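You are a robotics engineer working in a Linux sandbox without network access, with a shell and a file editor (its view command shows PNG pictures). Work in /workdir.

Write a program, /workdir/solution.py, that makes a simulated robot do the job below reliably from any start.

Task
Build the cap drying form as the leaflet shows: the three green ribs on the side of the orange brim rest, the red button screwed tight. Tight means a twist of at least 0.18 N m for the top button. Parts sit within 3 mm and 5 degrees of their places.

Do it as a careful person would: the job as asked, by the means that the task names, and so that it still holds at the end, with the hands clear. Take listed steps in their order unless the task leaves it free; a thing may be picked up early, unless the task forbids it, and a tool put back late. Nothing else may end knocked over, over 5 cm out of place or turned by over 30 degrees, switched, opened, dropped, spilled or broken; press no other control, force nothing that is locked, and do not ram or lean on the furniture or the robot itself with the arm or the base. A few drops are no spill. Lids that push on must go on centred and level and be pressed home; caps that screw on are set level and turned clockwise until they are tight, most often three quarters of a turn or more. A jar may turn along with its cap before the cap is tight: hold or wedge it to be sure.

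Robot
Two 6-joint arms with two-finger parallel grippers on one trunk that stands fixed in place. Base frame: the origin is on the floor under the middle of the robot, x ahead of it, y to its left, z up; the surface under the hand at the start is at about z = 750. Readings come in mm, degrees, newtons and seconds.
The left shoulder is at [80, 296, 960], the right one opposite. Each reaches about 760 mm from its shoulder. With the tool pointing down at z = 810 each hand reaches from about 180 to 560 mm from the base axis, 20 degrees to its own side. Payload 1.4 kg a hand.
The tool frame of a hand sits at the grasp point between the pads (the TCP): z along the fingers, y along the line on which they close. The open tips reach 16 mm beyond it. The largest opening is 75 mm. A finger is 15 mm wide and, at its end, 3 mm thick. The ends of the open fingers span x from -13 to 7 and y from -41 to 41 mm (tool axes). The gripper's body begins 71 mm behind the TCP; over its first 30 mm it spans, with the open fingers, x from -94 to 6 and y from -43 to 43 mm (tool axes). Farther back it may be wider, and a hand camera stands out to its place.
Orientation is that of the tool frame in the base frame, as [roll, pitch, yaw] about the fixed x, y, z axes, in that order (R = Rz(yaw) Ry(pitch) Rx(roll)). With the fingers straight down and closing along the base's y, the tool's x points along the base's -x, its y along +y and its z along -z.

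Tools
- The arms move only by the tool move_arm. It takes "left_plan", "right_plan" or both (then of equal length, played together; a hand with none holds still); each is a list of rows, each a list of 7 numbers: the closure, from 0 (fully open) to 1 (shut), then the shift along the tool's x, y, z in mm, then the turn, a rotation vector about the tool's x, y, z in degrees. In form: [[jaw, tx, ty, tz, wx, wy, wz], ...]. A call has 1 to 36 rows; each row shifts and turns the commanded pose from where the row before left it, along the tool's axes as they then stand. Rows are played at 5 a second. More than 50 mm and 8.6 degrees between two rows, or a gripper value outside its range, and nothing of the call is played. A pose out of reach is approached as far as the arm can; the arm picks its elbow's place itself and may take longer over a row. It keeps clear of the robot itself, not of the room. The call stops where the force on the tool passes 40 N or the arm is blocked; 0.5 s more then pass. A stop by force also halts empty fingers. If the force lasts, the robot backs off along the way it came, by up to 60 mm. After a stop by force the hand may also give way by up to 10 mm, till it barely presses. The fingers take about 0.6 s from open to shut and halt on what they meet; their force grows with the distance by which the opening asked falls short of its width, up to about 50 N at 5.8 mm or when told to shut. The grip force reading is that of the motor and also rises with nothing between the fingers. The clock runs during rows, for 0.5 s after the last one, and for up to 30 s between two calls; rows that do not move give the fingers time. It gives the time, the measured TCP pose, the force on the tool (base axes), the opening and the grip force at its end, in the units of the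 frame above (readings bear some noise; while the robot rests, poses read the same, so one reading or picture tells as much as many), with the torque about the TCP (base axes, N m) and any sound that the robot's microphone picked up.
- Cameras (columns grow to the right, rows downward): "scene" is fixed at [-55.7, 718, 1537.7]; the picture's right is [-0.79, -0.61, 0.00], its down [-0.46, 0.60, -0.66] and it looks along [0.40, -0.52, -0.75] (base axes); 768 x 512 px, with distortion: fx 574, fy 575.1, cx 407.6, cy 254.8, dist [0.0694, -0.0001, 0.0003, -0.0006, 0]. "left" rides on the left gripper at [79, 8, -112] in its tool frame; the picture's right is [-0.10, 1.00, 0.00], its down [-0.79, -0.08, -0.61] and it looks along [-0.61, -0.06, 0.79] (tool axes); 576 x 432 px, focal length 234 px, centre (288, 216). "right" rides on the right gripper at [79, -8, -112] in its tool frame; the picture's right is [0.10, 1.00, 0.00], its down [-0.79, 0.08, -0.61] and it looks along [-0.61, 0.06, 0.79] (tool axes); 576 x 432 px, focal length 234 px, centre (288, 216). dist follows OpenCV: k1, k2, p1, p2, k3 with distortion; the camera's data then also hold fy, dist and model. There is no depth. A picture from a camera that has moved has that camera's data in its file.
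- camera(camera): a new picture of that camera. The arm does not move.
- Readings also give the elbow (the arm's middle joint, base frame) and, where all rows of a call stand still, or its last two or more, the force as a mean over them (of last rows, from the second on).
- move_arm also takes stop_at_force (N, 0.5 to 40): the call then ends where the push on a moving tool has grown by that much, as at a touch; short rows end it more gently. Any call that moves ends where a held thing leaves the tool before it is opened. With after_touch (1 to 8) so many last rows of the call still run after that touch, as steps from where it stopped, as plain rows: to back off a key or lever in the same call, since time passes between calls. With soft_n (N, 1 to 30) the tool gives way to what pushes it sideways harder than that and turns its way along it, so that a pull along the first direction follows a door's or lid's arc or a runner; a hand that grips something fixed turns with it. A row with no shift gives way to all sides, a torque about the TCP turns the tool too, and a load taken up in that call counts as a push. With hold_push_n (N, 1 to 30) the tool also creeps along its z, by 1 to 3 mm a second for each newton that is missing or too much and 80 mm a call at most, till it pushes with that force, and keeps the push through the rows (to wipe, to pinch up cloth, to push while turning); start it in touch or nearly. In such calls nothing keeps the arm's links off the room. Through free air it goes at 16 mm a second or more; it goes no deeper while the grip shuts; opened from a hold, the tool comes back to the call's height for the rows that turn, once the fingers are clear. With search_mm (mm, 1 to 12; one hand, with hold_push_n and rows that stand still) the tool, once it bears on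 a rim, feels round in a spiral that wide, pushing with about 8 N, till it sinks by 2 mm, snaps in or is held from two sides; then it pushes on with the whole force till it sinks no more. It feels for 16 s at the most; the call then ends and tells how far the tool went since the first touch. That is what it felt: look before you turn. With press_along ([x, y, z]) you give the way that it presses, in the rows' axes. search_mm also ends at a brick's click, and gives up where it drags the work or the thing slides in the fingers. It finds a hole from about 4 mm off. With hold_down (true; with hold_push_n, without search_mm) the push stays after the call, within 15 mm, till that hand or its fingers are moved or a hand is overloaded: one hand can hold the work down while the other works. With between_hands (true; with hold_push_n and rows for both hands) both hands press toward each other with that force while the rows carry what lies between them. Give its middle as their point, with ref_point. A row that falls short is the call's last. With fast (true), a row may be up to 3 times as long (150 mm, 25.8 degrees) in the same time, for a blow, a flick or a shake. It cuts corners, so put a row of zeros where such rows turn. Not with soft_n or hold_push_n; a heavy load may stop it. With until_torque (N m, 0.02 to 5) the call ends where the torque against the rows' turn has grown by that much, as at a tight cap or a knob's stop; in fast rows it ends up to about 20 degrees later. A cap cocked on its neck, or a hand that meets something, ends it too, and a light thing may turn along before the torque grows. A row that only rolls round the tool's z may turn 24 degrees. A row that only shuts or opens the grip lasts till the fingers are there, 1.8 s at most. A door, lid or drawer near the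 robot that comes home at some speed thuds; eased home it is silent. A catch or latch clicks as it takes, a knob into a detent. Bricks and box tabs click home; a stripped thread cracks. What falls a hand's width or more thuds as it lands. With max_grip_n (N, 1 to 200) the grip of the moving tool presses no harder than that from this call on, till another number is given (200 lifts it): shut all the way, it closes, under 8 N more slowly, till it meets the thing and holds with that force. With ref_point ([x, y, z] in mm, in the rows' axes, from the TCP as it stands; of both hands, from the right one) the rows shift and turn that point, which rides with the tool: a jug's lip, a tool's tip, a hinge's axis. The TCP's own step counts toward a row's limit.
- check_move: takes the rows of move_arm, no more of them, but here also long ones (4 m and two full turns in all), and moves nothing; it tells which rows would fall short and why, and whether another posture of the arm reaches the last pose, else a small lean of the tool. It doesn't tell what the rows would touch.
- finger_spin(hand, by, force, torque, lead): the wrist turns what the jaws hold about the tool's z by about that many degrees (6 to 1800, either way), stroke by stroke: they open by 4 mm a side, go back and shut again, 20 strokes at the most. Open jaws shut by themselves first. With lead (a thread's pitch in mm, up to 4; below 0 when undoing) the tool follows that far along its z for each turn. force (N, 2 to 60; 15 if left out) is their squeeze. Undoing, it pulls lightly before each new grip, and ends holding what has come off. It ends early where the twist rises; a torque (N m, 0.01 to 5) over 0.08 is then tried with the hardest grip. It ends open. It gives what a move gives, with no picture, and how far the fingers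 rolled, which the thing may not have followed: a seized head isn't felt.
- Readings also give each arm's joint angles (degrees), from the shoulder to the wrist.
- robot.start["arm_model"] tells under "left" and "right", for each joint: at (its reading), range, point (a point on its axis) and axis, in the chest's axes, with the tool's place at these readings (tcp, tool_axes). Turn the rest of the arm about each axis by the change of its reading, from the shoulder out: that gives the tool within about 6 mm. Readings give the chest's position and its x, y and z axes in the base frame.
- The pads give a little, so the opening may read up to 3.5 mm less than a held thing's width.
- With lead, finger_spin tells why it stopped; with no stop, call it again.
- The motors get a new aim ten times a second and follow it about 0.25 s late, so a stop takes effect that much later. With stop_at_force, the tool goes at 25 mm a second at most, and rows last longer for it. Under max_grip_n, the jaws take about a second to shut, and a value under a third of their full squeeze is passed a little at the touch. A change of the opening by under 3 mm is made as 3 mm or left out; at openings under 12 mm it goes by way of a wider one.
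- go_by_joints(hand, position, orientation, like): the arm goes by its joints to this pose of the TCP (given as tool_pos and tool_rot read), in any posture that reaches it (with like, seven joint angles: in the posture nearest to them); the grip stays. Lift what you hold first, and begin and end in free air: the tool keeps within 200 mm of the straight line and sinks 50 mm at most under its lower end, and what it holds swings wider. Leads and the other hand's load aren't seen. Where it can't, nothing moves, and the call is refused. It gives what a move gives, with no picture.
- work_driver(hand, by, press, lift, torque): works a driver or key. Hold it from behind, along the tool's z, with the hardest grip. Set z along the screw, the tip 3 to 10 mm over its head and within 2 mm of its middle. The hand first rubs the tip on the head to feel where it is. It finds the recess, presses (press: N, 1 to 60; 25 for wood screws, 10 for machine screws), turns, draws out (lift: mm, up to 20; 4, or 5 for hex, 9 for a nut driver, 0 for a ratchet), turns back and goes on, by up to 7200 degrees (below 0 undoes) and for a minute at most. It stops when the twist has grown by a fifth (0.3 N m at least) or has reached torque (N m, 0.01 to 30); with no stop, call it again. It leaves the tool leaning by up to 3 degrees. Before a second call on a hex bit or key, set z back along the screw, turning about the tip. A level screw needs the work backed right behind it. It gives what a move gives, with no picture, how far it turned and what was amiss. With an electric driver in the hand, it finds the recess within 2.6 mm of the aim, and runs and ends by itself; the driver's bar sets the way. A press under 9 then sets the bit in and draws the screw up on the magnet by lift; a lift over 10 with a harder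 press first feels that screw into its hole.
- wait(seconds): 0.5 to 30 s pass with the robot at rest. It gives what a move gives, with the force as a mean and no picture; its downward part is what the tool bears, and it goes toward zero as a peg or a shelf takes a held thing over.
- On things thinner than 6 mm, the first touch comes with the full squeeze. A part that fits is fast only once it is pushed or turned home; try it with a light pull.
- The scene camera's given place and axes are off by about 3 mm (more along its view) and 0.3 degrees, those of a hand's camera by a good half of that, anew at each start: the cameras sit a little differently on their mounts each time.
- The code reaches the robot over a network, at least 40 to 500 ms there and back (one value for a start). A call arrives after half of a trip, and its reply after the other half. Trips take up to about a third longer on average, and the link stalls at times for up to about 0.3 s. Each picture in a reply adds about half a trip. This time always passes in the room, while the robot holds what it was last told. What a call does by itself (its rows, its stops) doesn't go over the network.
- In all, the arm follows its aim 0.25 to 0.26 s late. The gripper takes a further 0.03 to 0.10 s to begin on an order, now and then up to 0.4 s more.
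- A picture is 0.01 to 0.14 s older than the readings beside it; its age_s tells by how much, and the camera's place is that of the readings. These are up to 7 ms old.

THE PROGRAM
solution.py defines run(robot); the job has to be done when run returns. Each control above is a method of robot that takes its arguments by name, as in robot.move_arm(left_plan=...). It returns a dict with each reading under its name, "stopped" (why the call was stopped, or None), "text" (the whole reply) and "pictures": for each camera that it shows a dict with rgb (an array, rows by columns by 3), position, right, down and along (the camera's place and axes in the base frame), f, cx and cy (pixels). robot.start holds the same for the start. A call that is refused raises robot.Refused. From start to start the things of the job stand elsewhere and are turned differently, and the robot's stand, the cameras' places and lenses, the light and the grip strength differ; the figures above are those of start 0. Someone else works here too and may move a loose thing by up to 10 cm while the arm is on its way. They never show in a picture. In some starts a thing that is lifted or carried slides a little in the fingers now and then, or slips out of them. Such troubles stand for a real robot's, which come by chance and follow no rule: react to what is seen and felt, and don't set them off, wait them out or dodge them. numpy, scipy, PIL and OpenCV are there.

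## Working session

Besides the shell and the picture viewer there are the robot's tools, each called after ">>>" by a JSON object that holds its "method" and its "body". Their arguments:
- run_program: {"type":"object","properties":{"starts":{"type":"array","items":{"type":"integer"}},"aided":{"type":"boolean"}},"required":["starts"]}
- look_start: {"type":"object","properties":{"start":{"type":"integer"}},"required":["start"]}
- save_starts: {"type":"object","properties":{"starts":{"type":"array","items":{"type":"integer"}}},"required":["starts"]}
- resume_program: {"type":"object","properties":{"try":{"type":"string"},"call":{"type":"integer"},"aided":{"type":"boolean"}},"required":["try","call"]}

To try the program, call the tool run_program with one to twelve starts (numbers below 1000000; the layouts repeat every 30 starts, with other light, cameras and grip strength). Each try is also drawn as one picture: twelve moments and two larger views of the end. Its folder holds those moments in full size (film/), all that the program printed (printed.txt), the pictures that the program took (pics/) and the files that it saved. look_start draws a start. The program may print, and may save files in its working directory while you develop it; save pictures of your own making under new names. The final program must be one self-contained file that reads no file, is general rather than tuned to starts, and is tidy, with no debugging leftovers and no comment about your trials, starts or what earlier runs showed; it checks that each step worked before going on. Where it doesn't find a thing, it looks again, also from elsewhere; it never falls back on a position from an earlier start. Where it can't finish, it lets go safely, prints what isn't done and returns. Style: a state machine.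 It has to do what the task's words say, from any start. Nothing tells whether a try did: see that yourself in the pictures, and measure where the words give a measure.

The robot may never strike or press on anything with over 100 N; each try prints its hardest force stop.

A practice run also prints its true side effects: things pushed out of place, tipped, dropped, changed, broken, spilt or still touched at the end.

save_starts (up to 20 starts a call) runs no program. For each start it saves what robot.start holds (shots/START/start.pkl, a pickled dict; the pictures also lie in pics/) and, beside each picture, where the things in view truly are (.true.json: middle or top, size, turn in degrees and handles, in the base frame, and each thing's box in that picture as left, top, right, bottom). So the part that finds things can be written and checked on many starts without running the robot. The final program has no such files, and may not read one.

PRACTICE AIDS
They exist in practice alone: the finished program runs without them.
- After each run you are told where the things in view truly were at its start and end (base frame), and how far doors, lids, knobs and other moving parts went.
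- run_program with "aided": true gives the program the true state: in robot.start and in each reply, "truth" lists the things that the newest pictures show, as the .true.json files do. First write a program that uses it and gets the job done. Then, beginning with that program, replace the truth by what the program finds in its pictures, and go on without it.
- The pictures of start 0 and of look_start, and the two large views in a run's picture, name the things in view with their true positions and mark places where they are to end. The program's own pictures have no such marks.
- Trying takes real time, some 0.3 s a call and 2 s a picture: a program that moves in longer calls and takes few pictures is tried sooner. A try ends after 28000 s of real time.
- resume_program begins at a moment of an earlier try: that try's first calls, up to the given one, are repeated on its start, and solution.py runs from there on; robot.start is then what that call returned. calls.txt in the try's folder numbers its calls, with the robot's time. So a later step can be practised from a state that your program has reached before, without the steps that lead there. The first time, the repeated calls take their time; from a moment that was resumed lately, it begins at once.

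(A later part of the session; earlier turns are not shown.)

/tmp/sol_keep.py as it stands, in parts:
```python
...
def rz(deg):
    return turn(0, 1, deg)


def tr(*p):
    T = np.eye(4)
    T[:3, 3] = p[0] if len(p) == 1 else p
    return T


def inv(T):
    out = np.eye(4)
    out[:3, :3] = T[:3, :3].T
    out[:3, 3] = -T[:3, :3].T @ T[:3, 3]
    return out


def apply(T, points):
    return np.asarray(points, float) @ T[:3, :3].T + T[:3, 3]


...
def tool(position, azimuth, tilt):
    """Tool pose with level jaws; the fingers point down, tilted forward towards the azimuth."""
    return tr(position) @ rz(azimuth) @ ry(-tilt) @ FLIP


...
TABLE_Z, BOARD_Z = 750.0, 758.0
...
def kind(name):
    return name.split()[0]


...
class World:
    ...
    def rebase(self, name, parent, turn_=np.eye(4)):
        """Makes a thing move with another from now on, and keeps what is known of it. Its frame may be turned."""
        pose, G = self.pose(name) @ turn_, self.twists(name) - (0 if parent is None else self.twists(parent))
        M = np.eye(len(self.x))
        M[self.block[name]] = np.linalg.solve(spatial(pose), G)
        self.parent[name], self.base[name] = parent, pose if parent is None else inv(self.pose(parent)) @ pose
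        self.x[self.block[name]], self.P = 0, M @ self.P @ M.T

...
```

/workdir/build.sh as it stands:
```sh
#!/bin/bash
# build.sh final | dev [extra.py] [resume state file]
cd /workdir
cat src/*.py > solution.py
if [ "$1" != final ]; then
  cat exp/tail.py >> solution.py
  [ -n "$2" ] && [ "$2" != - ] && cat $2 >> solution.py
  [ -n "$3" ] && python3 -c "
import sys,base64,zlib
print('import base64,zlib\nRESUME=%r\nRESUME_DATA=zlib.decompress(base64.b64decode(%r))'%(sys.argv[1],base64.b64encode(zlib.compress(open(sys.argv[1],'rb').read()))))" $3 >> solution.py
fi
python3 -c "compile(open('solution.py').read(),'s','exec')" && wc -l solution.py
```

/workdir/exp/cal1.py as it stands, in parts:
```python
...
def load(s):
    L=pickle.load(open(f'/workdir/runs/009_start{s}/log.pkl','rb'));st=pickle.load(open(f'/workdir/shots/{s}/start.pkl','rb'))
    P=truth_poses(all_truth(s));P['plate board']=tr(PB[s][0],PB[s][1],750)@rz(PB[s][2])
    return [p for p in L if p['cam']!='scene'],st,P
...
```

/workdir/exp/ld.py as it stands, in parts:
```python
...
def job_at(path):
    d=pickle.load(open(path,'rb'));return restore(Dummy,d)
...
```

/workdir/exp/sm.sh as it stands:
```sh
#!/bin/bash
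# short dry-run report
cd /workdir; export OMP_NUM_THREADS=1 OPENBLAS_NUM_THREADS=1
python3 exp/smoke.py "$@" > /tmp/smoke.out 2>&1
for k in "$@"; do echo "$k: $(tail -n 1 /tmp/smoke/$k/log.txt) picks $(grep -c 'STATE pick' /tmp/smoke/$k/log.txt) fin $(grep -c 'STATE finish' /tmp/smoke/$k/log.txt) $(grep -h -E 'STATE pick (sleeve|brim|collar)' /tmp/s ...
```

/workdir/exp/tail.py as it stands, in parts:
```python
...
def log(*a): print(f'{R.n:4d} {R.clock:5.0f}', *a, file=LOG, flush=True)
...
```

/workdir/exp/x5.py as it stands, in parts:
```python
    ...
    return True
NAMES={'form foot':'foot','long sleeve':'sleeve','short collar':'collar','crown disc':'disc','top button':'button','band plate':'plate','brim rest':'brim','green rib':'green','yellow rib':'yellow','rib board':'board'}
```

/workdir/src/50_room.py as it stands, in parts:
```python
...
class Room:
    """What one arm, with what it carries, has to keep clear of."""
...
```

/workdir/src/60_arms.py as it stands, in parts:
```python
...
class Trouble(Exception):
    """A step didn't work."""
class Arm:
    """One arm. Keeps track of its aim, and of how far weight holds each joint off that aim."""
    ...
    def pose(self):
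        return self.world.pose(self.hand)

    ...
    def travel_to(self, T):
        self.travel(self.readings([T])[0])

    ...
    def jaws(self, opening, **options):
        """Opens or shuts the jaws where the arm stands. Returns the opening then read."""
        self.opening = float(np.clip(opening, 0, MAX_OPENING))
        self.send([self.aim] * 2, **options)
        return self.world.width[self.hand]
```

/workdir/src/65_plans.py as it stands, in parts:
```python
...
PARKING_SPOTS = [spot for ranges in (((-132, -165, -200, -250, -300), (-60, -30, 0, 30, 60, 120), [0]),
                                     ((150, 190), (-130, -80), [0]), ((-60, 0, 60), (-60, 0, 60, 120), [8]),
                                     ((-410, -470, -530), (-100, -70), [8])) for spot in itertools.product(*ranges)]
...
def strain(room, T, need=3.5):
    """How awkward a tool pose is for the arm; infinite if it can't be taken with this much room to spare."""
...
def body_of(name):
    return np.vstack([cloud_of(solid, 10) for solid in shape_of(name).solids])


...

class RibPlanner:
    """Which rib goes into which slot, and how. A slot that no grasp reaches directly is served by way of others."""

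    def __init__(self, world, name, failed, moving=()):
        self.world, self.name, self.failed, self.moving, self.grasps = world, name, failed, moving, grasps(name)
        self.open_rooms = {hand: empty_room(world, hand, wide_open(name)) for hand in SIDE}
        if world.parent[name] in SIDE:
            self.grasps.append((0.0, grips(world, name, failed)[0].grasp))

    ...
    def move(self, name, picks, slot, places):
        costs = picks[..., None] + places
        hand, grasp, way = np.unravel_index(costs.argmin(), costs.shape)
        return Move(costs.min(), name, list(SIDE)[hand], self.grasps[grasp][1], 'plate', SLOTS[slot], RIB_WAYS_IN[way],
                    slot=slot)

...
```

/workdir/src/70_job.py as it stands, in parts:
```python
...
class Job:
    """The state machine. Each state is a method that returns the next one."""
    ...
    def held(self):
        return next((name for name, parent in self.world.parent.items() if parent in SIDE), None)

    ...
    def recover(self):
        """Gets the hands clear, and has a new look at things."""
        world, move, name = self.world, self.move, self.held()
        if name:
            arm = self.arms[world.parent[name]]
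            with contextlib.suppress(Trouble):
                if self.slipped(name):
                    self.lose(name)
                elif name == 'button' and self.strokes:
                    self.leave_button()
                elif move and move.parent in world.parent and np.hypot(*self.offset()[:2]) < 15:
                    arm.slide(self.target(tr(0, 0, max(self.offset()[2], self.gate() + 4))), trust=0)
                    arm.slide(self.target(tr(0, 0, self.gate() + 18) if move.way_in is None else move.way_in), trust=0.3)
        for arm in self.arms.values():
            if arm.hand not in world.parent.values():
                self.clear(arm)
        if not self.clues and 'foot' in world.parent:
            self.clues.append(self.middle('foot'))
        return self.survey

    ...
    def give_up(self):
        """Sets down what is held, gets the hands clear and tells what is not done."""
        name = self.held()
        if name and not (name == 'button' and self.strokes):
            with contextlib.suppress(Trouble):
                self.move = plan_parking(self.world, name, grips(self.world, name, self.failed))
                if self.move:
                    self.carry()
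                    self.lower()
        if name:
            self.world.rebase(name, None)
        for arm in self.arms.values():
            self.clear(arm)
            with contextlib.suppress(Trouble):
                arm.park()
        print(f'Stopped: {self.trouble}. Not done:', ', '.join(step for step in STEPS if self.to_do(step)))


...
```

```bash
cd /workdir && cat exp/smoke.py | head -80; tail -20 /tmp/smoke/3/log.txt
```

```text
# kinematic dry run of solution.py (dev build) with ideal eyes
import sys,os,json,pickle,time
src=open('/workdir/solution.py').read()
exec(compile(src.replace("open('log.txt', 'w')","None").replace("open('moves.pkl', 'wb')","open('/dev/null','wb')"),'solution.py','exec'))
exec(open('/workdir/exp/dev.py').read())
np.set_printoptions(formatter={'float':lambda x:'%.1f'%x},linewidth=300)
def all_truth(s):
    out=[]
    for c in ('scene','left','right'):
        for t in json.load(open(f'/workdir/shots/{s}/pics/000_{c}.true.json'))['things']:
            if not any(u['name']==t['name'] and np.linalg.norm(np.subtract(u['centre'],t['centre']))<3 for u in out): out.append(t)
    return out
def who():
    f,o=sys._getframe(),[]
    while f: o.append(f.f_code.co_name);f=f.f_back
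    return '<'.join(n for n in o if n in STATES+['slide','press','hover'])
def who2():
    f=sys._getframe()
    while f and f.f_code.co_name not in STATES: f=f.f_back
    return f.f_code.co_name
class Fake:
    class Refused(Exception): pass
    def __init__(s,k):
        s.start=pickle.load(open(f'/workdir/shots/{k}/start.pkl','rb'));s.q={h:read_joints(s.start,h) for h in SIDE};s.T={h:fk(h,s.q[h]) for h in SIDE};s.w={h:75. for h in SIDE};s.t=0;s.tw=0
    def reply(s):
        r=dict(clock=s.t,stopped=None,text='')
        for h in SIDE:
            T=fk(h,s.q[h]);r.update({h+'_tool_pos':T[:3,3].tolist(),h+'_tool_rot':Rotation.from_matrix(T[:3,:3]).as_euler('xyz',degrees=True).tolist(),h+'_joint angles':np.insert(s.q[h],2,0).tolist(),h+'_force':[0.,0,0],h+'_torque':[0.,0,0],h+'_gripper_width':s.w[h],h+'_finger_force':0.})
        return r
    def go(s,h):
        a=ik(h,s.T[h]);assert joint_margin(a)>-.5,('reach',a);s.q[h]=a
    def move_arm(s,left_plan=None,right_plan=None,**o):
        for h,p in(('left',left_plan),('right',right_plan)):
            for row in p or []:
                assert np.linalg.norm(row[1:4])<=50 and np.linalg.norm(row[4:])<=8.6 and 0<=row[0]<=1,row
                s.T[h]=s.T[h]@from_vec(np.array(row[1:]))
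                if not(who2()=='start_thread' and 'slide' in who()): s.go(h)
                s.w[h]=75*(1-row[0]) if row[0]<1 else GRIP_WIDTH[kind(J.move.name)]-.5;s.t+=.2
        s.t+=.8;r=s.reply()
        if J.move and J.move.name=='button' and J.strokes and J.offset()[2]<.3: r['left_torque']=r['right_torque']=[0,0,.5]
        return r
    def go_by_joints(s,hand,position,orientation):
        s.T[hand]=tr(position);s.T[hand][:3,:3]=Rotation.from_euler('xyz',orientation,degrees=True).as_matrix();s.go(hand);return s.reply()
    def camera(s,camera): s.t+=.4;return dict(pictures={camera:s.start['pictures'][camera]},text='')
    def wait(s,seconds): s.t+=seconds;return s.reply()
def ideal(s,pic,name,near=False):
    e,G=s.view(pic,name)
    if len(e.index)<MIN_EDGE_POINTS: return None
    t=s.twin();t.foresee(pic,[name]);return Fit(.9,0,len(e.index),s.x.copy(),s.P-t.P)
World.fit=ideal
def isearch(s,pic,name,rests,spread,shape=None):
    w=s.world
    if name not in TP: TP[name]=TP['rib board'] if name=='board' else tr(next(t['centre'] for t in all_truth(K) if NAMES.get(t['name'])==name))@tr(0,0,-6)@rx(25)
    if TP[name][2,3]<752 and name=='collar': TP[name]=tr(TP[name][0,3],TP[name][1,3],764)@ry(25)@tr(0,0,-7.7)
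    w.put(name,TP[name],np.array(spread)*.3,shape=shape);f=w.fit(pic,name)
    if f is None or f.count<20: w.forget(name);return None
    w.accept(f);return f
Eyes.search=isearch
Eyes.tell_turn=lambda *a: False
Eyes.reconsider=lambda *a: None
def overlay(*a): pass
def one(k):
    global TP,LOG,K;K=k
    d=f'/tmp/smoke/{k}';os.makedirs(d,exist_ok=True);os.chdir(d);LOG=open('log.txt','w');TP=truth_poses(all_truth(k));print(k,end=': ');run(Fake(k));sys.stdout.flush()
def upd(s,pic,names):
    fits=_update(s,pic,names);log(f"see {pic.name[0]} {who()}",' '.join(f"{n}:{f.count}" if f else n+':-' for n,f in zip(names,fits)),f"doubt {J.misfit(s.world):.2f}" if rel() else '');return fits
Eyes.update=upd
if __name__=='__main__':
    from multiprocessing import Pool
    with Pool(2,maxtasksperchild=1) as p: p.map(one,[int(a) for a in sys.argv[1:]] or range(30),1)
  File "solution.py", line 1942, in run
  File "solution.py", line 2790, in g
  File "solution.py", line 2071, in survey
  File "solution.py", line 1988, in overlook
  File "solution.py", line 1458, in park
  File "solution.py", line 1451, in travel
  File "solution.py", line 1408, in guide
  File "solution.py", line 1398, in follow
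  File "solution.py", line 2725, in send
  File "solution.py", line 1387, in send
  File "solution.py", line 2701, in g
  File "/workdir/exp/smoke.py", line 37, in move_arm
    if not(who2()=='start_thread' and 'slide' in who()): s.go(h)
                                                         ~~~~^^^
  File "/workdir/exp/smoke.py", line 31, in go
    a=ik(h,s.T[h]);assert joint_margin(a)>-.5,('reach',a);s.q[h]=a
                          ^^^^^^^^^^^^^^^^^^^
AssertionError: ('reach', array([39.1, 7.1, 87.4, 90.4, 89.0, 94.1]))

 243     1 END
```

```bash
cd /workdir && export OMP_NUM_THREADS=1 OPENBLAS_NUM_THREADS=1 && python3 - <<'EOF'
p='src/70_job.py';s=open(p).read()
old=s[s.index("        if name and not (name == 'button' and self.strokes):\n            with contextlib.suppress(Trouble):\n                self.move = plan_parking"):s.index("        if name:\n            self.world.rebase(name, None)")]
s=s.replace(old,"""        if name and not (name == 'button' and self.strokes):
            T = resting_place(self.world, self.world.parent[name])
            with contextlib.suppress(Trouble):
                if T is not None:
                    self.arms[self.world.parent[name]].travel_to(T)
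""")
open(p,'w').write(s)
p='src/65_plans.py';s=open(p).read()
s=s.replace("""class RibPlanner:""","""def resting_place(world, hand):
    \"\"\"A pose in which a hand holds its load, leaning as it does now, just over a free spot; or None.\"\"\"
    room = Room(world, hand)
    for spot, turn_ in itertools.product(apply(world.pose('board'), PARKING_SPOTS), range(0, 360, 30)):
        T = rz(turn_) @ world.pose(hand)
        T = tr(*(spot - T[:3, 3])[:2], BOARD_Z + 5 - apply(T, room.cloud)[:, 2].min()) @ T
        if strain(room, T) < math.inf:
            return T
    return None


class RibPlanner:""")
open(p,'w').write(s)
EOF
python3 - <<'EOF'
import json
out={}
plan={3:[('green',1)],14:[('sleeve',1)],15:[('yellow',2)],16:[('disc',1)],17:[('button',1)],18:[('brim',1)],20:[('plate',1)],21:[('collar',1),('green',2)]}
L=[]
for k,v in plan.items():
    for c in ('scene','left','right'):
        t=[t for t in json.load(open(f'/workdir/shots/{k}/pics/000_{c}.true.json'))['things'] if t['name']=='form foot']
        if t: L.append((t[0]['centre'][:2],v));break
open('/workdir/exp/x6.py','w').write(f'''
DROPS = {L!r}
CARRIES = collections.Counter(); CUT = []
_carry, _follow = Job.carry, Arm.follow
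def carry(s):
    foot = next((t['centre'][:2] for t in s.robot.start.get('truth', []) if t['name'] == 'form foot'), [0, 0])
    wanted = next((v for c, v in DROPS if np.hypot(*np.subtract(c, foot)) < 2), [])
    k = kind(s.move.name); CARRIES[k] += 1
    if (k, CARRIES[k]) in wanted: CUT.append(s.move)
    return _carry(s)
def follow(s, aims):
    if CUT and CUT[0].hand == s.hand:
        m = CUT.pop(); _follow(s, list(aims)[:5]); log('DROP', m.name, s.world.pose(m.name)[:3, 3]); print('forced drop', m.name, R.n)
        s.jaws(s.world.width[s.hand] + 14); s.jaws(0); raise Trouble('forced drop')
    return _follow(s, aims)
Job.carry, Arm.follow = carry, follow
''')
print(L)
EOF
./build.sh dev && (time exp/sm.sh 3 14 15 16) 2>&1 | tail -30
cat > exp/t29.py <<'EOF'
exec(open('/workdir/exp/ld.py').read())
for f in ('0320','0334','0351','0388'):
    j=job_at(f'runs/023_start42/st/{f}.pkl');w=j.world;n=j.held();t=time.time();T=resting_place(w,w.parent[n])
    print(f,n,w.parent[n],None if T is None else (T[:3,3],apply(T@inv(w.pose(w.parent[n]))@w.pose(n),body_of(n))[:,2].min()),time.time()-t)
EOF
python3 exp/t29.py
```

```text
[([328.0, 127.0], [('green', 1)]), ([475.0, 121.0], [('sleeve', 1)]), ([441.0, 209.0], [('yellow', 2)]), ([559.0, 81.0], [('disc', 1)]), ([555.0, 190.0], [('button', 1)]), ([475.0, 261.0], [('brim', 1)]), ([481.0, 71.0], [('plate', 1)]), ([412.0, 66.0], [('collar', 1), ('green', 2)])]
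2817 solution.py
3:  535  1482 END picks 16 fin 1 brim:66  
14:  532  1461 END picks 16 fin 1 brim:66  
15:  535  1463 END picks 16 fin 1  
16:  577  1596 END picks 17 fin 1  

real	1m42.153s
user	3m5.356s
sys	0m3.134s
0320 green 1 left (array([346.88, 170.16, 780.45]), np.float64(762.9999999999999)) 0.0502171516418457
0334 green 1 right (array([347.09, 170.14, 834.5 ]), np.float64(763.0000000000001)) 0.0036520957946777344
0351 green 1 left None 0.07568931579589844
0388 yellow 3 left (array([347.08, 169.85, 834.67]), np.float64(763.0000000000002)) 0.007887125015258789
```

```bash
cd /workdir && python3 - <<'EOF'
p='src/65_plans.py';s=open(p).read()
s=s.replace('''    """A pose in which a hand holds its load, leaning as it does now, just over a free spot; or None."""
    room = Room(world, hand)
    for spot, turn_ in itertools.product(apply(world.pose('board'), PARKING_SPOTS), range(0, 360, 30)):
        T = rz(turn_) @ world.pose(hand)
''','''    """A pose in which a hand holds its load just over a free spot, if possible leaning as it does now; or None."""
    room, spots = Room(world, hand), apply(world.pose('board'), PARKING_SPOTS)
    for leaning, spot, turn_ in itertools.product((world.pose(hand), tool([0, 0, 0], 0, 30)), spots, range(0, 360, 30)):
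        T = rz(turn_) @ leaning
''')
open(p,'w').write(s)
EOF
export OMP_NUM_THREADS=1 OPENBLAS_NUM_THREADS=1; python3 exp/t29.py; ./build.sh dev exp/x6.py; cp -r src old/src_024
```

```text
0320 green 1 left (array([346.88, 170.16, 780.45]), np.float64(762.9999999999999)) 0.05153489112854004
0334 green 1 right (array([347.09, 170.14, 834.5 ]), np.float64(763.0000000000001)) 0.0036051273345947266
0351 green 1 left (array([347.26, 170.1 , 836.84]), np.float64(763.0)) 0.021157026290893555
0388 yellow 3 left (array([347.08, 169.85, 834.67]), np.float64(763.0000000000002)) 0.008188486099243164
2833 solution.py
```

>>> {"method": "run_program", "body": {"starts": [63,74,75,76,77,78,80,81,82,83,85,86], "aided": true}}

```text
start 63: the program ran to its end; ended at 1488 s after 498 calls; force stops 0; side effects: none; picture: runs/024_start63/film.png
truly, at the start (base frame, mm): form foot middle [328.0, 127.0, 864.0], turned -61.0 degrees; long sleeve middle [503.0, -38.0, 783.0], turned -90.0 degrees; brim rest middle [240.0, 406.0, 775.0], turned 15.0 degrees; short collar middle [453.0, -208.0, 766.0], turned -23.0 degrees; band plate middle [447.0, 369.0, 776.0], turned -90.0 degrees; crown disc middle [440.0, -139.0, 763.0], turned -54.0 degrees; green rib middle [218.0, -69.0, 811.0], turned -90.0 degrees; green rib middle [263.0, -69.0, 811.0], turned -90.0 degrees; green rib middle [308.0, -69.0, 811.0], turned -90.0 degrees; yellow rib middle [353.0, -69.0, 811.0], turned -90.0 degrees; yellow rib middle [218.0, -169.0, 811.0], turned -90.0 degrees; yellow rib middle [263.0, -169.0, 811.0], turned -90.0 degrees; yellow rib middle [308.0, -169.0, 811.0], turned -90.0 degrees; yellow rib middle [353.0, -169.0, 811.0], turned -90.0 degrees; top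 button middle [394.0, -61.0, 767.0], turned 63.0 degrees; rib board middle [360.0, -120.0, 760.0], turned -90.0 degrees
truly, at the end (base frame, mm): form foot middle [297.0, 88.0, 864.0], turned -38.0 degrees; long sleeve middle [296.0, 89.0, 791.0], turned -22.0 degrees; brim rest middle [335.0, 137.0, 832.0], turned 142.0 degrees; band plate middle [297.0, 88.0, 872.0], turned -128.0 degrees; crown disc middle [439.0, -139.0, 763.0], turned -54.0 degrees; green rib middle [207.0, -69.0, 811.0], turned -90.0 degrees; green rib middle [350.0, 95.0, 905.0], turned 7.0 degrees; green rib middle [306.0, -28.0, 773.0], turned -32.0 degrees; yellow rib middle [362.0, -68.0, 811.0], turned -90.0 degrees; yellow rib middle [217.0, -169.0, 811.0], turned -90.0 degrees; yellow rib middle [252.0, -169.0, 811.0], turned -90.0 degrees; yellow rib middle [307.0, -169.0, 811.0], turned -90.0 degrees; yellow rib middle [352.0, -168.0, 811.0], turned -90.0 degrees; top button middle [393.0, -61.0, 767.0], turned 63.0 degrees; plate board middle [378.0, 369.0, 754.0], turned -90.0 degrees; lint roller roll middle [472.0, -507.0, 776.0], turned to 0.0 degrees (shut 0.0, open 360.0)
truly, parts that move: lint roller roll turns from 0 (shut) to 360 (open) degrees: 0 at the start, 0 to 0 on the way, 0 at the end
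75 insert: the left arm was stopped: stopped in row 9 (left hand): the held thing left the tool; the commanded pose is now the measured one
94 pick: no free way for the right arm
164 lower: the brim sticks on its way down
191 lower: the brim sticks on its way down
247 drag: the foot is not where it was
339 drag: the foot is not where it was
forced drop green 3 423
425 carry: forced drop
494 offer: no free way for the left arm
494 survey: no free way for the left arm
494 survey: no free way for the left arm
494 survey: no free way for the left arm
494 survey: no free way for the left arm
494 survey: no free way for the left arm
494 survey: no free way for the left arm
494 survey: no free way for the left arm
494 survey: no free way for the left arm
Stopped: no free way for the left arm. Not done: green, yellow, disc, button
end at call 498 clock 1488.0 cpu 107

start 74: the program ran to its end; ended at 2308 s after 979 calls; force stops 0; side effects: none; picture: runs/024_start74/film.png
truly, at the start (base frame, mm): form foot middle [475.0, 121.0, 864.0], turned -179.0 degrees; long sleeve middle [553.0, -38.0, 783.0], turned -90.0 degrees; brim rest middle [301.0, 322.0, 775.0], turned 175.0 degrees; short collar middle [453.0, -211.0, 766.0], turned -98.0 degrees; band plate middle [489.0, 349.0, 776.0], turned -72.0 degrees; crown disc middle [559.0, -169.0, 763.0], turned -48.0 degrees; green rib middle [268.0, -69.0, 811.0], turned -90.0 degrees; green rib middle [313.0, -69.0, 811.0], turned -90.0 degrees; green rib middle [358.0, -69.0, 811.0], turned -90.0 degrees; yellow rib middle [403.0, -69.0, 811.0], turned -90.0 degrees; yellow rib middle [268.0, -169.0, 811.0], turned -90.0 degrees; yellow rib middle [313.0, -169.0, 811.0], turned -90.0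 degrees; yellow rib middle [358.0, -169.0, 811.0], turned -90.0 degrees; yellow rib middle [403.0, -169.0, 811.0], turned -90.0 degrees; top button middle [468.0, -90.0, 767.0], turned 55.0 degrees; rib board middle [410.0, -120.0, 760.0], turned -90.0 degrees
truly, at the end (base frame, mm): form foot middle [342.0, 111.0, 864.0], turned 147.0 degrees; long sleeve middle [343.0, 110.0, 791.0], turned 172.0 degrees; brim rest middle [375.0, 163.0, 833.0], turned 148.0 degrees; band plate middle [343.0, 111.0, 872.0], turned -123.0 degrees; crown disc middle [343.0, 111.0, 964.0], turned 163.0 degrees; green rib middle [371.0, 156.0, 906.0], turned 57.0 degrees; green rib middle [394.0, 123.0, 906.0], turned 12.0 degrees; green rib middle [332.0, 163.0, 906.0], turned 103.0 degrees; yellow rib middle [387.0, 83.0, 906.0], turned -33.0 degrees; yellow rib middle [314.0, 67.0, 907.0], turned -123.0 degrees; yellow rib middle [292.0, 100.0, 906.0], turned -168.0 degrees; yellow rib middle [299.0, 139.0, 906.0], turned 147.0 degrees; top button middle [342.0, 111.0, 978.0], turned 82.0 degrees; plate board middle [433.0, 370.0, 754.0], turned -90.0 degrees; lint roller roll middle [522.0, -507.0, 776.0], turned to 0.0 degrees (shut 0.0, open 360.0); cap brush middle [509.0, -328.0, 766.0], turned -62.0 degrees
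truly, parts that move: lint roller roll turns from 0 (shut) to 360 (open) degrees: 0 at the start, 0 to 0 on the way, 0 at the end
forced drop sleeve 53
55 carry: forced drop
203 carry: the left arm was stopped: stopped in row 5 (left hand): the held thing left the tool; the commanded pose is now the measured one
368 pick: the green 1 is not where it was
The form is built.
end at call 979 clock 2308.2 cpu 123

start 75: the program ran to its end; ended at 2419 s after 1017 calls; force stops 0; side effects: none; picture: runs/024_start75/film.png
truly, at the start (base frame, mm): form foot middle [441.0, 209.0, 864.0], turned -142.0 degrees; long sleeve middle [545.0, 39.0, 783.0], turned 117.0 degrees; brim rest middle [359.0, 470.0, 775.0], turned -164.0 degrees; short collar middle [603.0, 6.0, 766.0], turned -90.0 degrees; band plate middle [552.0, 481.0, 776.0], turned 90.0 degrees; crown disc middle [565.0, -48.0, 763.0], turned -90.0 degrees; green rib middle [318.0, 32.0, 811.0], turned -90.0 degrees; green rib middle [363.0, 32.0, 811.0], turned -90.0 degrees; green rib middle [408.0, 32.0, 811.0], turned -90.0 degrees; yellow rib middle [453.0, 32.0, 811.0], turned -90.0 degrees; yellow rib middle [318.0, -68.0, 811.0], turned -90.0 degrees; yellow rib middle [363.0, -68.0, 811.0], turned -90.0 degrees; yellow rib middle [408.0, -68.0, 811.0], turned -90.0 degrees; yellow rib middle [453.0, -68.0, 811.0], turned -90.0 degrees; top button middle [507.0, -29.0, 767.0], turned -97.0 degrees; lint roller middle [565.0, -458.0, 776.0], turned 82.0 degrees
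truly, at the end (base frame, mm): form foot middle [383.0, 229.0, 864.0], turned -103.0 degrees; brim rest middle [396.0, 289.0, 833.0], turned 167.0 degrees; band plate middle [383.0, 229.0, 872.0], turned 77.0 degrees; crown disc middle [383.0, 229.0, 964.0], turned -73.0 degrees; green rib middle [427.0, 258.0, 906.0], turned 32.0 degrees; green rib middle [355.0, 274.0, 906.0], turned 123.0 degrees; green rib middle [394.0, 281.0, 906.0], turned 77.0 degrees; yellow rib middle [338.0, 201.0, 906.0], turned -148.0 degrees; yellow rib middle [434.0, 218.0, 906.0], turned -12.0 degrees; yellow rib middle [371.0, 178.0, 907.0], turned -103.0 degrees; yellow rib middle [331.0, 241.0, 906.0], turned 167.0 degrees; yellow rib middle [411.0, 185.0, 906.0], turned -58.0 degrees; top button middle [383.0, 229.0, 978.0], turned -73.0 degrees; plate board middle [464.0, 449.0, 754.0], turned -88.0 degrees; lint roller middle [565.0, -458.0, 776.0], turned 82.0 degrees; lint roller roll middle [572.0, -407.0, 776.0], turned to 0.0 degrees (shut 0.0, open 360.0)
truly, parts that move: lint roller roll turns from 0 (shut) to 360 (open) degrees: 0 at the start, 0 to 0 on the way, 0 at the end
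201 pick: the green 3 is not where it was
forced drop yellow 5 406
408 carry: forced drop
The form is built.
end at call 1017 clock 2419.0 cpu 119

start 76: the program ran to its end; ended at 2335 s after 904 calls; force stops 0; side effects: none; picture: runs/024_start76/film.png
truly, at the start (base frame, mm): form foot middle [559.0, 81.0, 864.0], turned -102.0 degrees; long sleeve middle [577.0, -93.0, 783.0], turned -42.0 degrees; brim rest middle [325.0, 313.0, 775.0], turned 48.0 degrees; short collar middle [603.0, -144.0, 766.0], turned -90.0 degrees; band plate middle [530.0, 301.0, 776.0], turned -92.0 degrees; crown disc middle [604.0, -232.0, 763.0], turned 173.0 degrees; green rib middle [318.0, -119.0, 811.0], turned -90.0 degrees; green rib middle [363.0, -119.0, 811.0], turned -90.0 degrees; green rib middle [408.0, -119.0, 811.0], turned -90.0 degrees; yellow rib middle [453.0, -119.0, 811.0], turned -90.0 degrees; yellow rib middle [318.0, -219.0, 811.0], turned -90.0 degrees; yellow rib middle [363.0, -219.0, 811.0], turned -90.0 degrees; yellow rib middle [408.0, -219.0, 811.0], turned -90.0 degrees; yellow rib middle [453.0, -219.0, 811.0], turned -90.0 degrees; top button middle [508.0, -186.0, 767.0], turned -81.0 degrees; plate board middle [461.0, 304.0, 754.0], turned -92.0 degrees
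truly, at the end (base frame, mm): form foot middle [361.0, 62.0, 864.0], turned -126.0 degrees; brim rest middle [412.0, 27.0, 833.0], turned 55.0 degrees; band plate middle [362.0, 62.0, 872.0], turned -128.0 degrees; crown disc middle [361.0, 61.0, 964.0], turned 17.0 degrees; green rib middle [404.0, 30.0, 906.0], turned -38.0 degrees; green rib middle [414.0, 69.0, 906.0], turned 7.0 degrees; green rib middle [368.0, 10.0, 906.0], turned -83.0 degrees; yellow rib middle [394.0, 104.0, 906.0], turned 52.0 degrees; yellow rib middle [310.0, 55.0, 906.0], turned -172.0 degrees; yellow rib middle [355.0, 114.0, 906.0], turned 97.0 degrees; yellow rib middle [330.0, 20.0, 906.0], turned -128.0 degrees; yellow rib middle [320.0, 94.0, 906.0], turned 142.0 degrees; top button middle [361.0, 62.0, 978.0], turned -58.0 degrees; plate board middle [461.0, 304.0, 754.0], turned -92.0 degrees; box lid middle [613.0, 558.0, 850.0], turned -88.0 degrees; cap brush middle [559.0, -378.0, 766.0], turned -62.0 degrees
truly, parts that move: lint roller roll turns from 0 (shut) to 360 (open) degrees: 0 at the start, 0 to 0 on the way, 0 at the end
forced drop disc 597
599 carry: forced drop
The form is built.
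end at call 904 clock 2334.6 cpu 103

start 77: the program ran to its end; ended at 2302 s after 941 calls; force stops 0; side effects: none; picture: runs/024_start77/film.png
truly, at the start (base frame, mm): form foot middle [554.0, 190.0, 864.0], turned 7.0 degrees; long sleeve middle [502.0, 15.0, 783.0], turned -34.0 degrees; brim rest middle [319.0, 529.0, 775.0], turned 140.0 degrees; short collar middle [550.0, 44.0, 766.0], turned 11.0 degrees; band plate middle [529.0, 450.0, 776.0], turned -90.0 degrees; crown disc middle [610.0, -52.0, 763.0], turned 126.0 degrees; green rib middle [312.0, 30.0, 811.0], turned -87.0 degrees; green rib middle [357.0, 32.0, 811.0], turned -87.0 degrees; green rib middle [402.0, 34.0, 811.0], turned -87.0 degrees; yellow rib middle [447.0, 36.0, 811.0], turned -87.0 degrees; yellow rib middle [317.0, -70.0, 811.0], turned -87.0 degrees; yellow rib middle [362.0, -68.0, 811.0], turned -87.0 degrees; yellow rib middle [407.0, -66.0, 811.0], turned -87.0 degrees; yellow rib middle [452.0, -64.0, 811.0], turned -87.0 degrees; top button middle [517.0, -101.0, 767.0], turned -160.0 degrees; rib board middle [456.0, -15.0, 760.0], turned -87.0 degrees
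truly, at the end (base frame, mm): form foot middle [386.0, 211.0, 864.0], turned -15.0 degrees; brim rest middle [402.0, 270.0, 833.0], turned 166.0 degrees; band plate middle [386.0, 211.0, 872.0], turned -105.0 degrees; crown disc middle [387.0, 211.0, 964.0], turned -176.0 degrees; green rib middle [432.0, 238.0, 906.0], turned 30.0 degrees; green rib middle [400.0, 262.0, 906.0], turned 75.0 degrees; green rib middle [360.0, 257.0, 906.0], turned 120.0 degrees; yellow rib middle [438.0, 198.0, 906.0], turned -15.0 degrees; yellow rib middle [413.0, 165.0, 906.0], turned -60.0 degrees; yellow rib middle [373.0, 160.0, 907.0], turned -105.0 degrees; yellow rib middle [341.0, 185.0, 906.0], turned -149.0 degrees; yellow rib middle [335.0, 225.0, 906.0], turned 165.0 degrees; top button middle [386.0, 211.0, 978.0], turned -126.0 degrees; plate board middle [460.0, 450.0, 754.0], turned -90.0 degrees; lint roller middle [565.0, -458.0, 776.0], turned 82.0 degrees; lint roller roll middle [572.0, -407.0, 776.0], turned to 0.0 degrees (shut 0.0, open 360.0)
truly, parts that move: lint roller roll turns from 0 (shut) to 360 (open) degrees: 0 at the start, 0 to 0 on the way, 0 at the end
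forced drop button 613
615 carry: forced drop
The form is built.
end at call 941 clock 2302.2 cpu 99

start 78: the program ran to its end; ended at 2335 s after 868 calls; force stops 0; side effects: none; picture: runs/024_start78/film.png
truly, at the start (base frame, mm): form foot middle [475.0, 261.0, 864.0], turned -68.0 degrees; long sleeve middle [590.0, 2.0, 783.0], turned -10.0 degrees; brim rest middle [364.0, 523.0, 775.0], turned -180.0 degrees; short collar middle [557.0, 106.0, 766.0], turned -77.0 degrees; band plate middle [533.0, 522.0, 776.0], turned -90.0 degrees; crown disc middle [522.0, -10.0, 763.0], turned 60.0 degrees; green rib middle [318.0, 81.0, 811.0], turned -90.0 degrees; green rib middle [363.0, 81.0, 811.0], turned -90.0 degrees; green rib middle [408.0, 81.0, 811.0], turned -90.0 degrees; yellow rib middle [453.0, 81.0, 811.0], turned -90.0 degrees; yellow rib middle [318.0, -19.0, 811.0], turned -90.0 degrees; yellow rib middle [363.0, -19.0, 811.0], turned -90.0 degrees; yellow rib middle [408.0, -19.0, 811.0], turned -90.0 degrees; yellow rib middle [453.0, -19.0, 811.0], turned -90.0 degrees; top button middle [615.0, 45.0, 767.0], turned 173.0 degrees; lint roller middle [565.0, -408.0, 776.0], turned 82.0 degrees
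truly, at the end (base frame, mm): form foot middle [400.0, 256.0, 864.0], turned -98.0 degrees; brim rest middle [461.0, 247.0, 833.0], turned 82.0 degrees; band plate middle [401.0, 256.0, 872.0], turned -98.0 degrees; crown disc middle [400.0, 257.0, 964.0], turned 47.0 degrees; green rib middle [453.0, 249.0, 906.0], turned -8.0 degrees; green rib middle [443.0, 288.0, 906.0], turned 37.0 degrees; green rib middle [433.0, 214.0, 906.0], turned -54.0 degrees; yellow rib middle [369.0, 298.0, 906.0], turned 127.0 degrees; yellow rib middle [349.0, 263.0, 907.0], turned 172.0 degrees; yellow rib middle [408.0, 308.0, 906.0], turned 82.0 degrees; yellow rib middle [394.0, 204.0, 906.0], turned -98.0 degrees; yellow rib middle [359.0, 224.0, 906.0], turned -143.0 degrees; top button middle [400.0, 256.0, 978.0], turned 172.0 degrees; plate board middle [464.0, 522.0, 754.0], turned -90.0 degrees; lint roller middle [565.0, -408.0, 776.0], turned 82.0 degrees; lint roller roll middle [572.0, -357.0, 776.0], turned to 0.0 degrees (shut 0.0, open 360.0)
truly, parts that move: lint roller roll turns from 0 (shut) to 360 (open) degrees: 0 at the start, 0 to 0 on the way, 0 at the end
83 pick: the brim is not where it was
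forced drop brim 100
102 carry: forced drop
243 pick: the green 2 is not where it was
The form is built.
end at call 868 clock 2334.5 cpu 98

start 80: the program ran to its end; ended at 2382 s after 899 calls; force stops 0; side effects: none; picture: runs/024_start80/film.png
truly, at the start (base frame, mm): form foot middle [481.0, 71.0, 864.0], turned -78.0 degrees; long sleeve middle [616.0, -97.0, 783.0], turned -172.0 degrees; brim rest middle [375.0, 318.0, 775.0], turned 179.0 degrees; short collar middle [530.0, -121.0, 766.0], turned 133.0 degrees; band plate middle [544.0, 315.0, 776.0], turned -91.0 degrees; crown disc middle [537.0, -191.0, 763.0], turned -73.0 degrees; green rib middle [327.0, -108.0, 811.0], turned -92.0 degrees; green rib middle [372.0, -110.0, 811.0], turned -92.0 degrees; green rib middle [417.0, -111.0, 811.0], turned -92.0 degrees; yellow rib middle [462.0, -112.0, 811.0], turned -92.0 degrees; yellow rib middle [324.0, -208.0, 811.0], turned -92.0 degrees; yellow rib middle [369.0, -209.0, 811.0], turned -92.0 degrees; yellow rib middle [414.0, -211.0, 811.0], turned -92.0 degrees; yellow rib middle [459.0, -212.0, 811.0], turned -92.0 degrees; top button middle [609.0, -165.0, 767.0], turned 100.0 degrees; rib board middle [467.0, -164.0, 760.0], turned -92.0 degrees
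truly, at the end (base frame, mm): form foot middle [364.0, 85.0, 864.0], turned -38.0 degrees; long sleeve middle [365.0, 86.0, 791.0], turned -161.0 degrees; brim rest middle [402.0, 134.0, 833.0], turned 143.0 degrees; band plate middle [364.0, 85.0, 872.0], turned -128.0 degrees; crown disc middle [364.0, 84.0, 964.0], turned 33.0 degrees; green rib middle [397.0, 127.0, 906.0], turned 52.0 degrees; green rib middle [416.0, 92.0, 906.0], turned 7.0 degrees; green rib middle [358.0, 138.0, 906.0], turned 96.0 degrees; yellow rib middle [323.0, 118.0, 906.0], turned 142.0 degrees; yellow rib middle [332.0, 45.0, 907.0], turned -129.0 degrees; yellow rib middle [312.0, 80.0, 906.0], turned -173.0 degrees; yellow rib middle [370.0, 34.0, 906.0], turned -83.0 degrees; yellow rib middle [405.0, 53.0, 906.0], turned -38.0 degrees; top button middle [364.0, 85.0, 978.0], turned 120.0 degrees; plate board middle [475.0, 316.0, 754.0], turned -91.0 degrees; cap brush middle [559.0, -378.0, 766.0], turned -62.0 degrees
forced drop plate 169
171 carry: forced drop
215 pick: the green 3 is not where it was
The form is built.
end at call 899 clock 2381.4 cpu 102

start 81: the program ran to its end; ended at 3266 s after 1106 calls; force stops 0; side effects: none; picture: runs/024_start81/film.png
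truly, at the start (base frame, mm): form foot middle [412.0, 66.0, 864.0], turned -30.0 degrees; long sleeve middle [502.0, -251.0, 783.0], turned -18.0 degrees; brim rest middle [357.0, 267.0, 775.0], turned 114.0 degrees; short collar middle [603.0, -144.0, 766.0], turned -90.0 degrees; band plate middle [553.0, 312.0, 776.0], turned -88.0 degrees; crown disc middle [586.0, -231.0, 763.0], turned -122.0 degrees; green rib middle [318.0, -119.0, 811.0], turned -90.0 degrees; green rib middle [363.0, -119.0, 811.0], turned -90.0 degrees; green rib middle [408.0, -119.0, 811.0], turned -90.0 degrees; yellow rib middle [453.0, -119.0, 811.0], turned -90.0 degrees; yellow rib middle [318.0, -219.0, 811.0], turned -90.0 degrees; yellow rib middle [363.0, -219.0, 811.0], turned -90.0 degrees; yellow rib middle [408.0, -219.0, 811.0], turned -90.0 degrees; yellow rib middle [453.0, -219.0, 811.0], turned -90.0 degrees; top button middle [546.0, -113.0, 767.0], turned 80.0 degrees; rib board middle [460.0, -170.0, 760.0], turned -90.0 degrees
truly, at the end (base frame, mm): form foot middle [355.0, 60.0, 864.0], turned -39.0 degrees; brim rest middle [394.0, 108.0, 833.0], turned 141.0 degrees; band plate middle [356.0, 60.0, 872.0], turned -129.0 degrees; crown disc middle [356.0, 60.0, 964.0], turned -14.0 degrees; green rib middle [408.0, 66.0, 906.0], turned 6.0 degrees; green rib middle [350.0, 112.0, 906.0], turned 97.0 degrees; green rib middle [389.0, 101.0, 906.0], turned 51.0 degrees; yellow rib middle [397.0, 27.0, 906.0], turned -39.0 degrees; yellow rib middle [304.0, 54.0, 906.0], turned -173.0 degrees; yellow rib middle [323.0, 19.0, 907.0], turned -129.0 degrees; yellow rib middle [362.0, 8.0, 906.0], turned -84.0 degrees; yellow rib middle [315.0, 92.0, 906.0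], turned 142.0 degrees; top button middle [355.0, 60.0, 978.0], turned 100.0 degrees; plate board middle [484.0, 310.0, 754.0], turned -88.0 degrees; cap brush middle [559.0, -378.0, 766.0], turned -62.0 degrees; box lid middle [613.0, 558.0, 850.0], turned -88.0 degrees
forced drop collar 127
129 carry: forced drop
forced drop green 2 260
262 carry: forced drop
346 insert: the green 2 does not go on
379 insert: the green 2 does not go on
415 insert: the green 2 does not go on
The form is built.
end at call 1106 clock 3265.7 cpu 159

start 82: the program ran to its end; ended at 2463 s after 1007 calls; force stops 0; side effects: none; picture: runs/024_start82/film.png
truly, at the start (base frame, mm): form foot middle [384.0, 123.0, 864.0], turned -110.0 degrees; long sleeve middle [503.0, -38.0, 783.0], turned -90.0 degrees; brim rest middle [271.0, 366.0, 775.0], turned -179.0 degrees; short collar middle [444.0, -176.0, 766.0], turned -11.0 degrees; band plate middle [440.0, 368.0, 776.0], turned -89.0 degrees; crown disc middle [438.0, -78.0, 763.0], turned -53.0 degrees; green rib middle [218.0, -69.0, 811.0], turned -90.0 degrees; green rib middle [263.0, -69.0, 811.0], turned -90.0 degrees; green rib middle [308.0, -69.0, 811.0], turned -90.0 degrees; yellow rib middle [353.0, -69.0, 811.0], turned -90.0 degrees; yellow rib middle [218.0, -169.0, 811.0], turned -90.0 degrees; yellow rib middle [263.0, -169.0, 811.0], turned -90.0 degrees; yellow rib middle [308.0, -169.0, 811.0], turned -90.0 degrees; yellow rib middle [353.0, -169.0, 811.0], turned -90.0 degrees; top button middle [515.0, -185.0, 767.0], turned -36.0 degrees; rib board middle [360.0, -120.0, 760.0], turned -90.0 degrees
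truly, at the end (base frame, mm): form foot middle [339.0, 107.0, 864.0], turned -124.0 degrees; long sleeve middle [339.0, 107.0, 791.0], turned -99.0 degrees; brim rest middle [374.0, 157.0, 833.0], turned 145.0 degrees; band plate middle [339.0, 107.0, 872.0], turned -124.0 degrees; crown disc middle [338.0, 107.0, 964.0], turned -7.0 degrees; green rib middle [391.0, 117.0, 906.0], turned 11.0 degrees; green rib middle [369.0, 151.0, 906.0], turned 56.0 degrees; green rib middle [329.0, 159.0, 906.0], turned 100.0 degrees; yellow rib middle [349.0, 56.0, 906.0], turned -79.0 degrees; yellow rib middle [383.0, 78.0, 906.0], turned -34.0 degrees; yellow rib middle [309.0, 64.0, 907.0], turned -124.0 degrees; yellow rib middle [287.0, 98.0, 906.0], turned -169.0 degrees; yellow rib middle [296.0, 137.0, 906.0], turned 146.0 degrees; top button middle [339.0, 107.0, 978.0], turned -2.0 degrees; plate board middle [371.0, 367.0, 754.0], turned -89.0 degrees; lint roller roll middle [472.0, -507.0, 776.0], turned to 0.0 degrees (shut 0.0, open 360.0)
truly, parts that move: lint roller roll turns from 0 (shut) to 360 (open) degrees: 0 at the start, 0 to 0 on the way, 0 at the end
76 align: the foot is not where it was
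The form is built.
end at call 1007 clock 2462.9 cpu 116

start 83: the program ran to its end; ended at 2329 s after 903 calls; force stops 0; side effects: none; picture: runs/024_start83/film.png
truly, at the start (base frame, mm): form foot middle [436.0, 249.0, 864.0], turned -80.0 degrees; long sleeve middle [566.0, 28.0, 783.0], turned -136.0 degrees; brim rest middle [287.0, 595.0, 775.0], turned 163.0 degrees; short collar middle [470.0, 74.0, 766.0], turned 132.0 degrees; band plate middle [476.0, 505.0, 776.0], turned -94.0 degrees; crown disc middle [453.0, -23.0, 763.0], turned 68.0 degrees; green rib middle [273.0, 93.0, 811.0], turned -93.0 degrees; green rib middle [318.0, 90.0, 811.0], turned -93.0 degrees; green rib middle [363.0, 88.0, 811.0], turned -93.0 degrees; yellow rib middle [408.0, 85.0, 811.0], turned -93.0 degrees; yellow rib middle [268.0, -7.0, 811.0], turned -93.0 degrees; yellow rib middle [313.0, -10.0, 811.0], turned -93.0 degrees; yellow rib middle [357.0, -12.0, 811.0], turned -93.0 degrees; yellow rib middle [402.0, -15.0, 811.0], turned -93.0 degrees; top button middle [561.0, 99.0, 767.0], turned -82.0 degrees; lint roller middle [515.0, -408.0, 776.0], turned 82.0 degrees
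truly, at the end (base frame, mm): form foot middle [400.0, 257.0, 864.0], turned -97.0 degrees; brim rest middle [461.0, 249.0, 833.0], turned 83.0 degrees; band plate middle [400.0, 257.0, 872.0], turned -97.0 degrees; crown disc middle [400.0, 258.0, 964.0], turned 117.0 degrees; green rib middle [433.0, 215.0, 906.0], turned -52.0 degrees; green rib middle [453.0, 250.0, 906.0], turned -7.0 degrees; green rib middle [442.0, 289.0, 906.0], turned 38.0 degrees; yellow rib middle [359.0, 225.0, 907.0], turned -143.0 degrees; yellow rib middle [369.0, 299.0, 907.0], turned 129.0 degrees; yellow rib middle [349.0, 263.0, 907.0], turned 173.0 degrees; yellow rib middle [407.0, 309.0, 906.0], turned 83.0 degrees; yellow rib middle [394.0, 205.0, 906.0], turned -97.0 degrees; top button middle [400.0, 257.0, 978.0], turned -103.0 degrees; plate board middle [407.0, 510.0, 754.0], turned -94.0 degrees; lint roller middle [515.0, -408.0, 776.0], turned 82.0 degrees; lint roller roll middle [522.0, -357.0, 776.0], turned to 0.0 degrees (shut 0.0, open 360.0)
truly, parts that move: lint roller roll turns from 0 (shut) to 360 (open) degrees: 0 at the start, 0 to 0 on the way, 0 at the end
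583 align: the foot is not where it was
The form is built.
end at call 903 clock 2328.5 cpu 106

start 85: the program ran to its end; ended at 2158 s after 898 calls; force stops 0; side effects: none; picture: runs/024_start85/film.png
truly, at the start (base frame, mm): form foot middle [470.0, 126.0, 864.0], turned 99.0 degrees; long sleeve middle [603.0, -43.0, 783.0], turned -93.0 degrees; brim rest middle [374.0, 363.0, 775.0], turned 174.0 degrees; short collar middle [540.0, -71.0, 766.0], turned 157.0 degrees; band plate middle [552.0, 366.0, 776.0], turned -93.0 degrees; crown disc middle [596.0, -152.0, 763.0], turned -56.0 degrees; green rib middle [317.0, -60.0, 811.0], turned -93.0 degrees; green rib middle [362.0, -62.0, 811.0], turned -93.0 degrees; green rib middle [407.0, -64.0, 811.0], turned -93.0 degrees; yellow rib middle [452.0, -67.0, 811.0], turned -93.0 degrees; yellow rib middle [312.0, -160.0, 811.0], turned -93.0 degrees; yellow rib middle [357.0, -162.0, 811.0], turned -93.0 degrees; yellow rib middle [402.0, -164.0, 811.0], turned -93.0 degrees; yellow rib middle [447.0, -167.0, 811.0], turned -93.0 degrees; top button middle [479.0, -210.0, 767.0], turned 87.0 degrees; rib board middle [457.0, -118.0, 760.0], turned -93.0 degrees
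truly, at the end (base frame, mm): form foot middle [364.0, 112.0, 864.0], turned 59.0 degrees; brim rest middle [396.0, 165.0, 833.0], turned 149.0 degrees; band plate middle [364.0, 112.0, 872.0], turned -121.0 degrees; crown disc middle [365.0, 113.0, 964.0], turned -23.0 degrees; green rib middle [416.0, 125.0, 906.0], turned 13.0 degrees; green rib middle [392.0, 158.0, 906.0], turned 58.0 degrees; green rib middle [352.0, 164.0, 906.0], turned 104.0 degrees; yellow rib middle [377.0, 61.0, 906.0], turned -77.0 degrees; yellow rib middle [410.0, 85.0, 906.0], turned -31.0 degrees; yellow rib middle [337.0, 68.0, 907.0], turned -121.0 degrees; yellow rib middle [314.0, 100.0, 906.0], turned -166.0 degrees; yellow rib middle [320.0, 140.0, 906.0], turned 149.0 degrees; top button middle [364.0, 112.0, 978.0], turned 108.0 degrees; plate board middle [474.0, 351.0, 754.0], turned -96.0 degrees; lint roller roll middle [572.0, -507.0, 776.0], turned to 0.0 degrees (shut 0.0, open 360.0); cap brush middle [559.0, -328.0, 766.0], turned -62.0 degrees
truly, parts that move: lint roller roll turns from 0 (shut) to 360 (open) degrees: 0 at the start, 0 to 0 on the way, 0 at the end
The form is built.
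end at call 898 clock 2157.9 cpu 99

start 86: the program ran to its end; ended at 2590 s after 900 calls; force stops 0; side effects: none; picture: runs/024_start86/film.png
truly, at the start (base frame, mm): form foot middle [410.0, 229.0, 864.0], turned 163.0 degrees; long sleeve middle [558.0, 13.0, 783.0], turned 27.0 degrees; brim rest middle [321.0, 467.0, 775.0], turned 176.0 degrees; short collar middle [471.0, 37.0, 766.0], turned 69.0 degrees; band plate middle [490.0, 454.0, 776.0], turned -94.0 degrees; crown disc middle [488.0, -38.0, 763.0], turned 172.0 degrees; green rib middle [263.0, 37.0, 811.0], turned -92.0 degrees; green rib middle [308.0, 36.0, 811.0], turned -92.0 degrees; green rib middle [353.0, 34.0, 811.0], turned -92.0 degrees; yellow rib middle [398.0, 33.0, 811.0], turned -92.0 degrees; yellow rib middle [260.0, -63.0, 811.0], turned -92.0 degrees; yellow rib middle [305.0, -64.0, 811.0], turned -92.0 degrees; yellow rib middle [350.0, -66.0, 811.0], turned -92.0 degrees; yellow rib middle [395.0, -67.0, 811.0], turned -92.0 degrees; top button middle [429.0, -19.0, 767.0], turned -169.0 degrees; lint roller middle [515.0, -458.0, 776.0], turned 82.0 degrees
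truly, at the end (base frame, mm): form foot middle [394.0, 230.0, 864.0], turned 168.0 degrees; long sleeve middle [395.0, 230.0, 791.0], turned 68.0 degrees; brim rest middle [455.0, 217.0, 833.0], turned 78.0 degrees; band plate middle [395.0, 230.0, 872.0], turned -102.0 degrees; crown disc middle [395.0, 230.0, 964.0], turned -169.0 degrees; green rib middle [424.0, 185.0, 906.0], turned -57.0 degrees; green rib middle [439.0, 258.0, 906.0], turned 33.0 degrees; green rib middle [447.0, 219.0, 906.0], turned -12.0 degrees; yellow rib middle [406.0, 281.0, 906.0], turned 78.0 degrees; yellow rib middle [384.0, 178.0, 906.0], turned -103.0 degrees; yellow rib middle [350.0, 201.0, 906.0], turned -147.0 degrees; yellow rib middle [343.0, 241.0, 907.0], turned 168.0 degrees; yellow rib middle [366.0, 274.0, 907.0], turned 123.0 degrees; top button middle [365.0, 142.0, 764.0], turned -29.0 degrees; plate board middle [421.0, 459.0, 754.0], turned -94.0 degrees; lint roller middle [515.0, -458.0, 776.0], turned 82.0 degrees
243 pick: the hand does not get down to the green 3
681 start_thread: the button has not caught the thread
714 start_thread: the button has not caught the thread
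739 start_thread: the button has not caught the thread
768 start_thread: the button has not caught the thread
791 start_thread: the button has not caught the thread
820 start_thread: the button has not caught the thread
845 start_thread: the button has not caught the thread
868 start_thread: the button has not caught the thread
894 start_thread: the button has not caught the thread
Stopped: the button has not caught the thread. Not done: button
end at call 900 clock 2589.9 cpu 117
```

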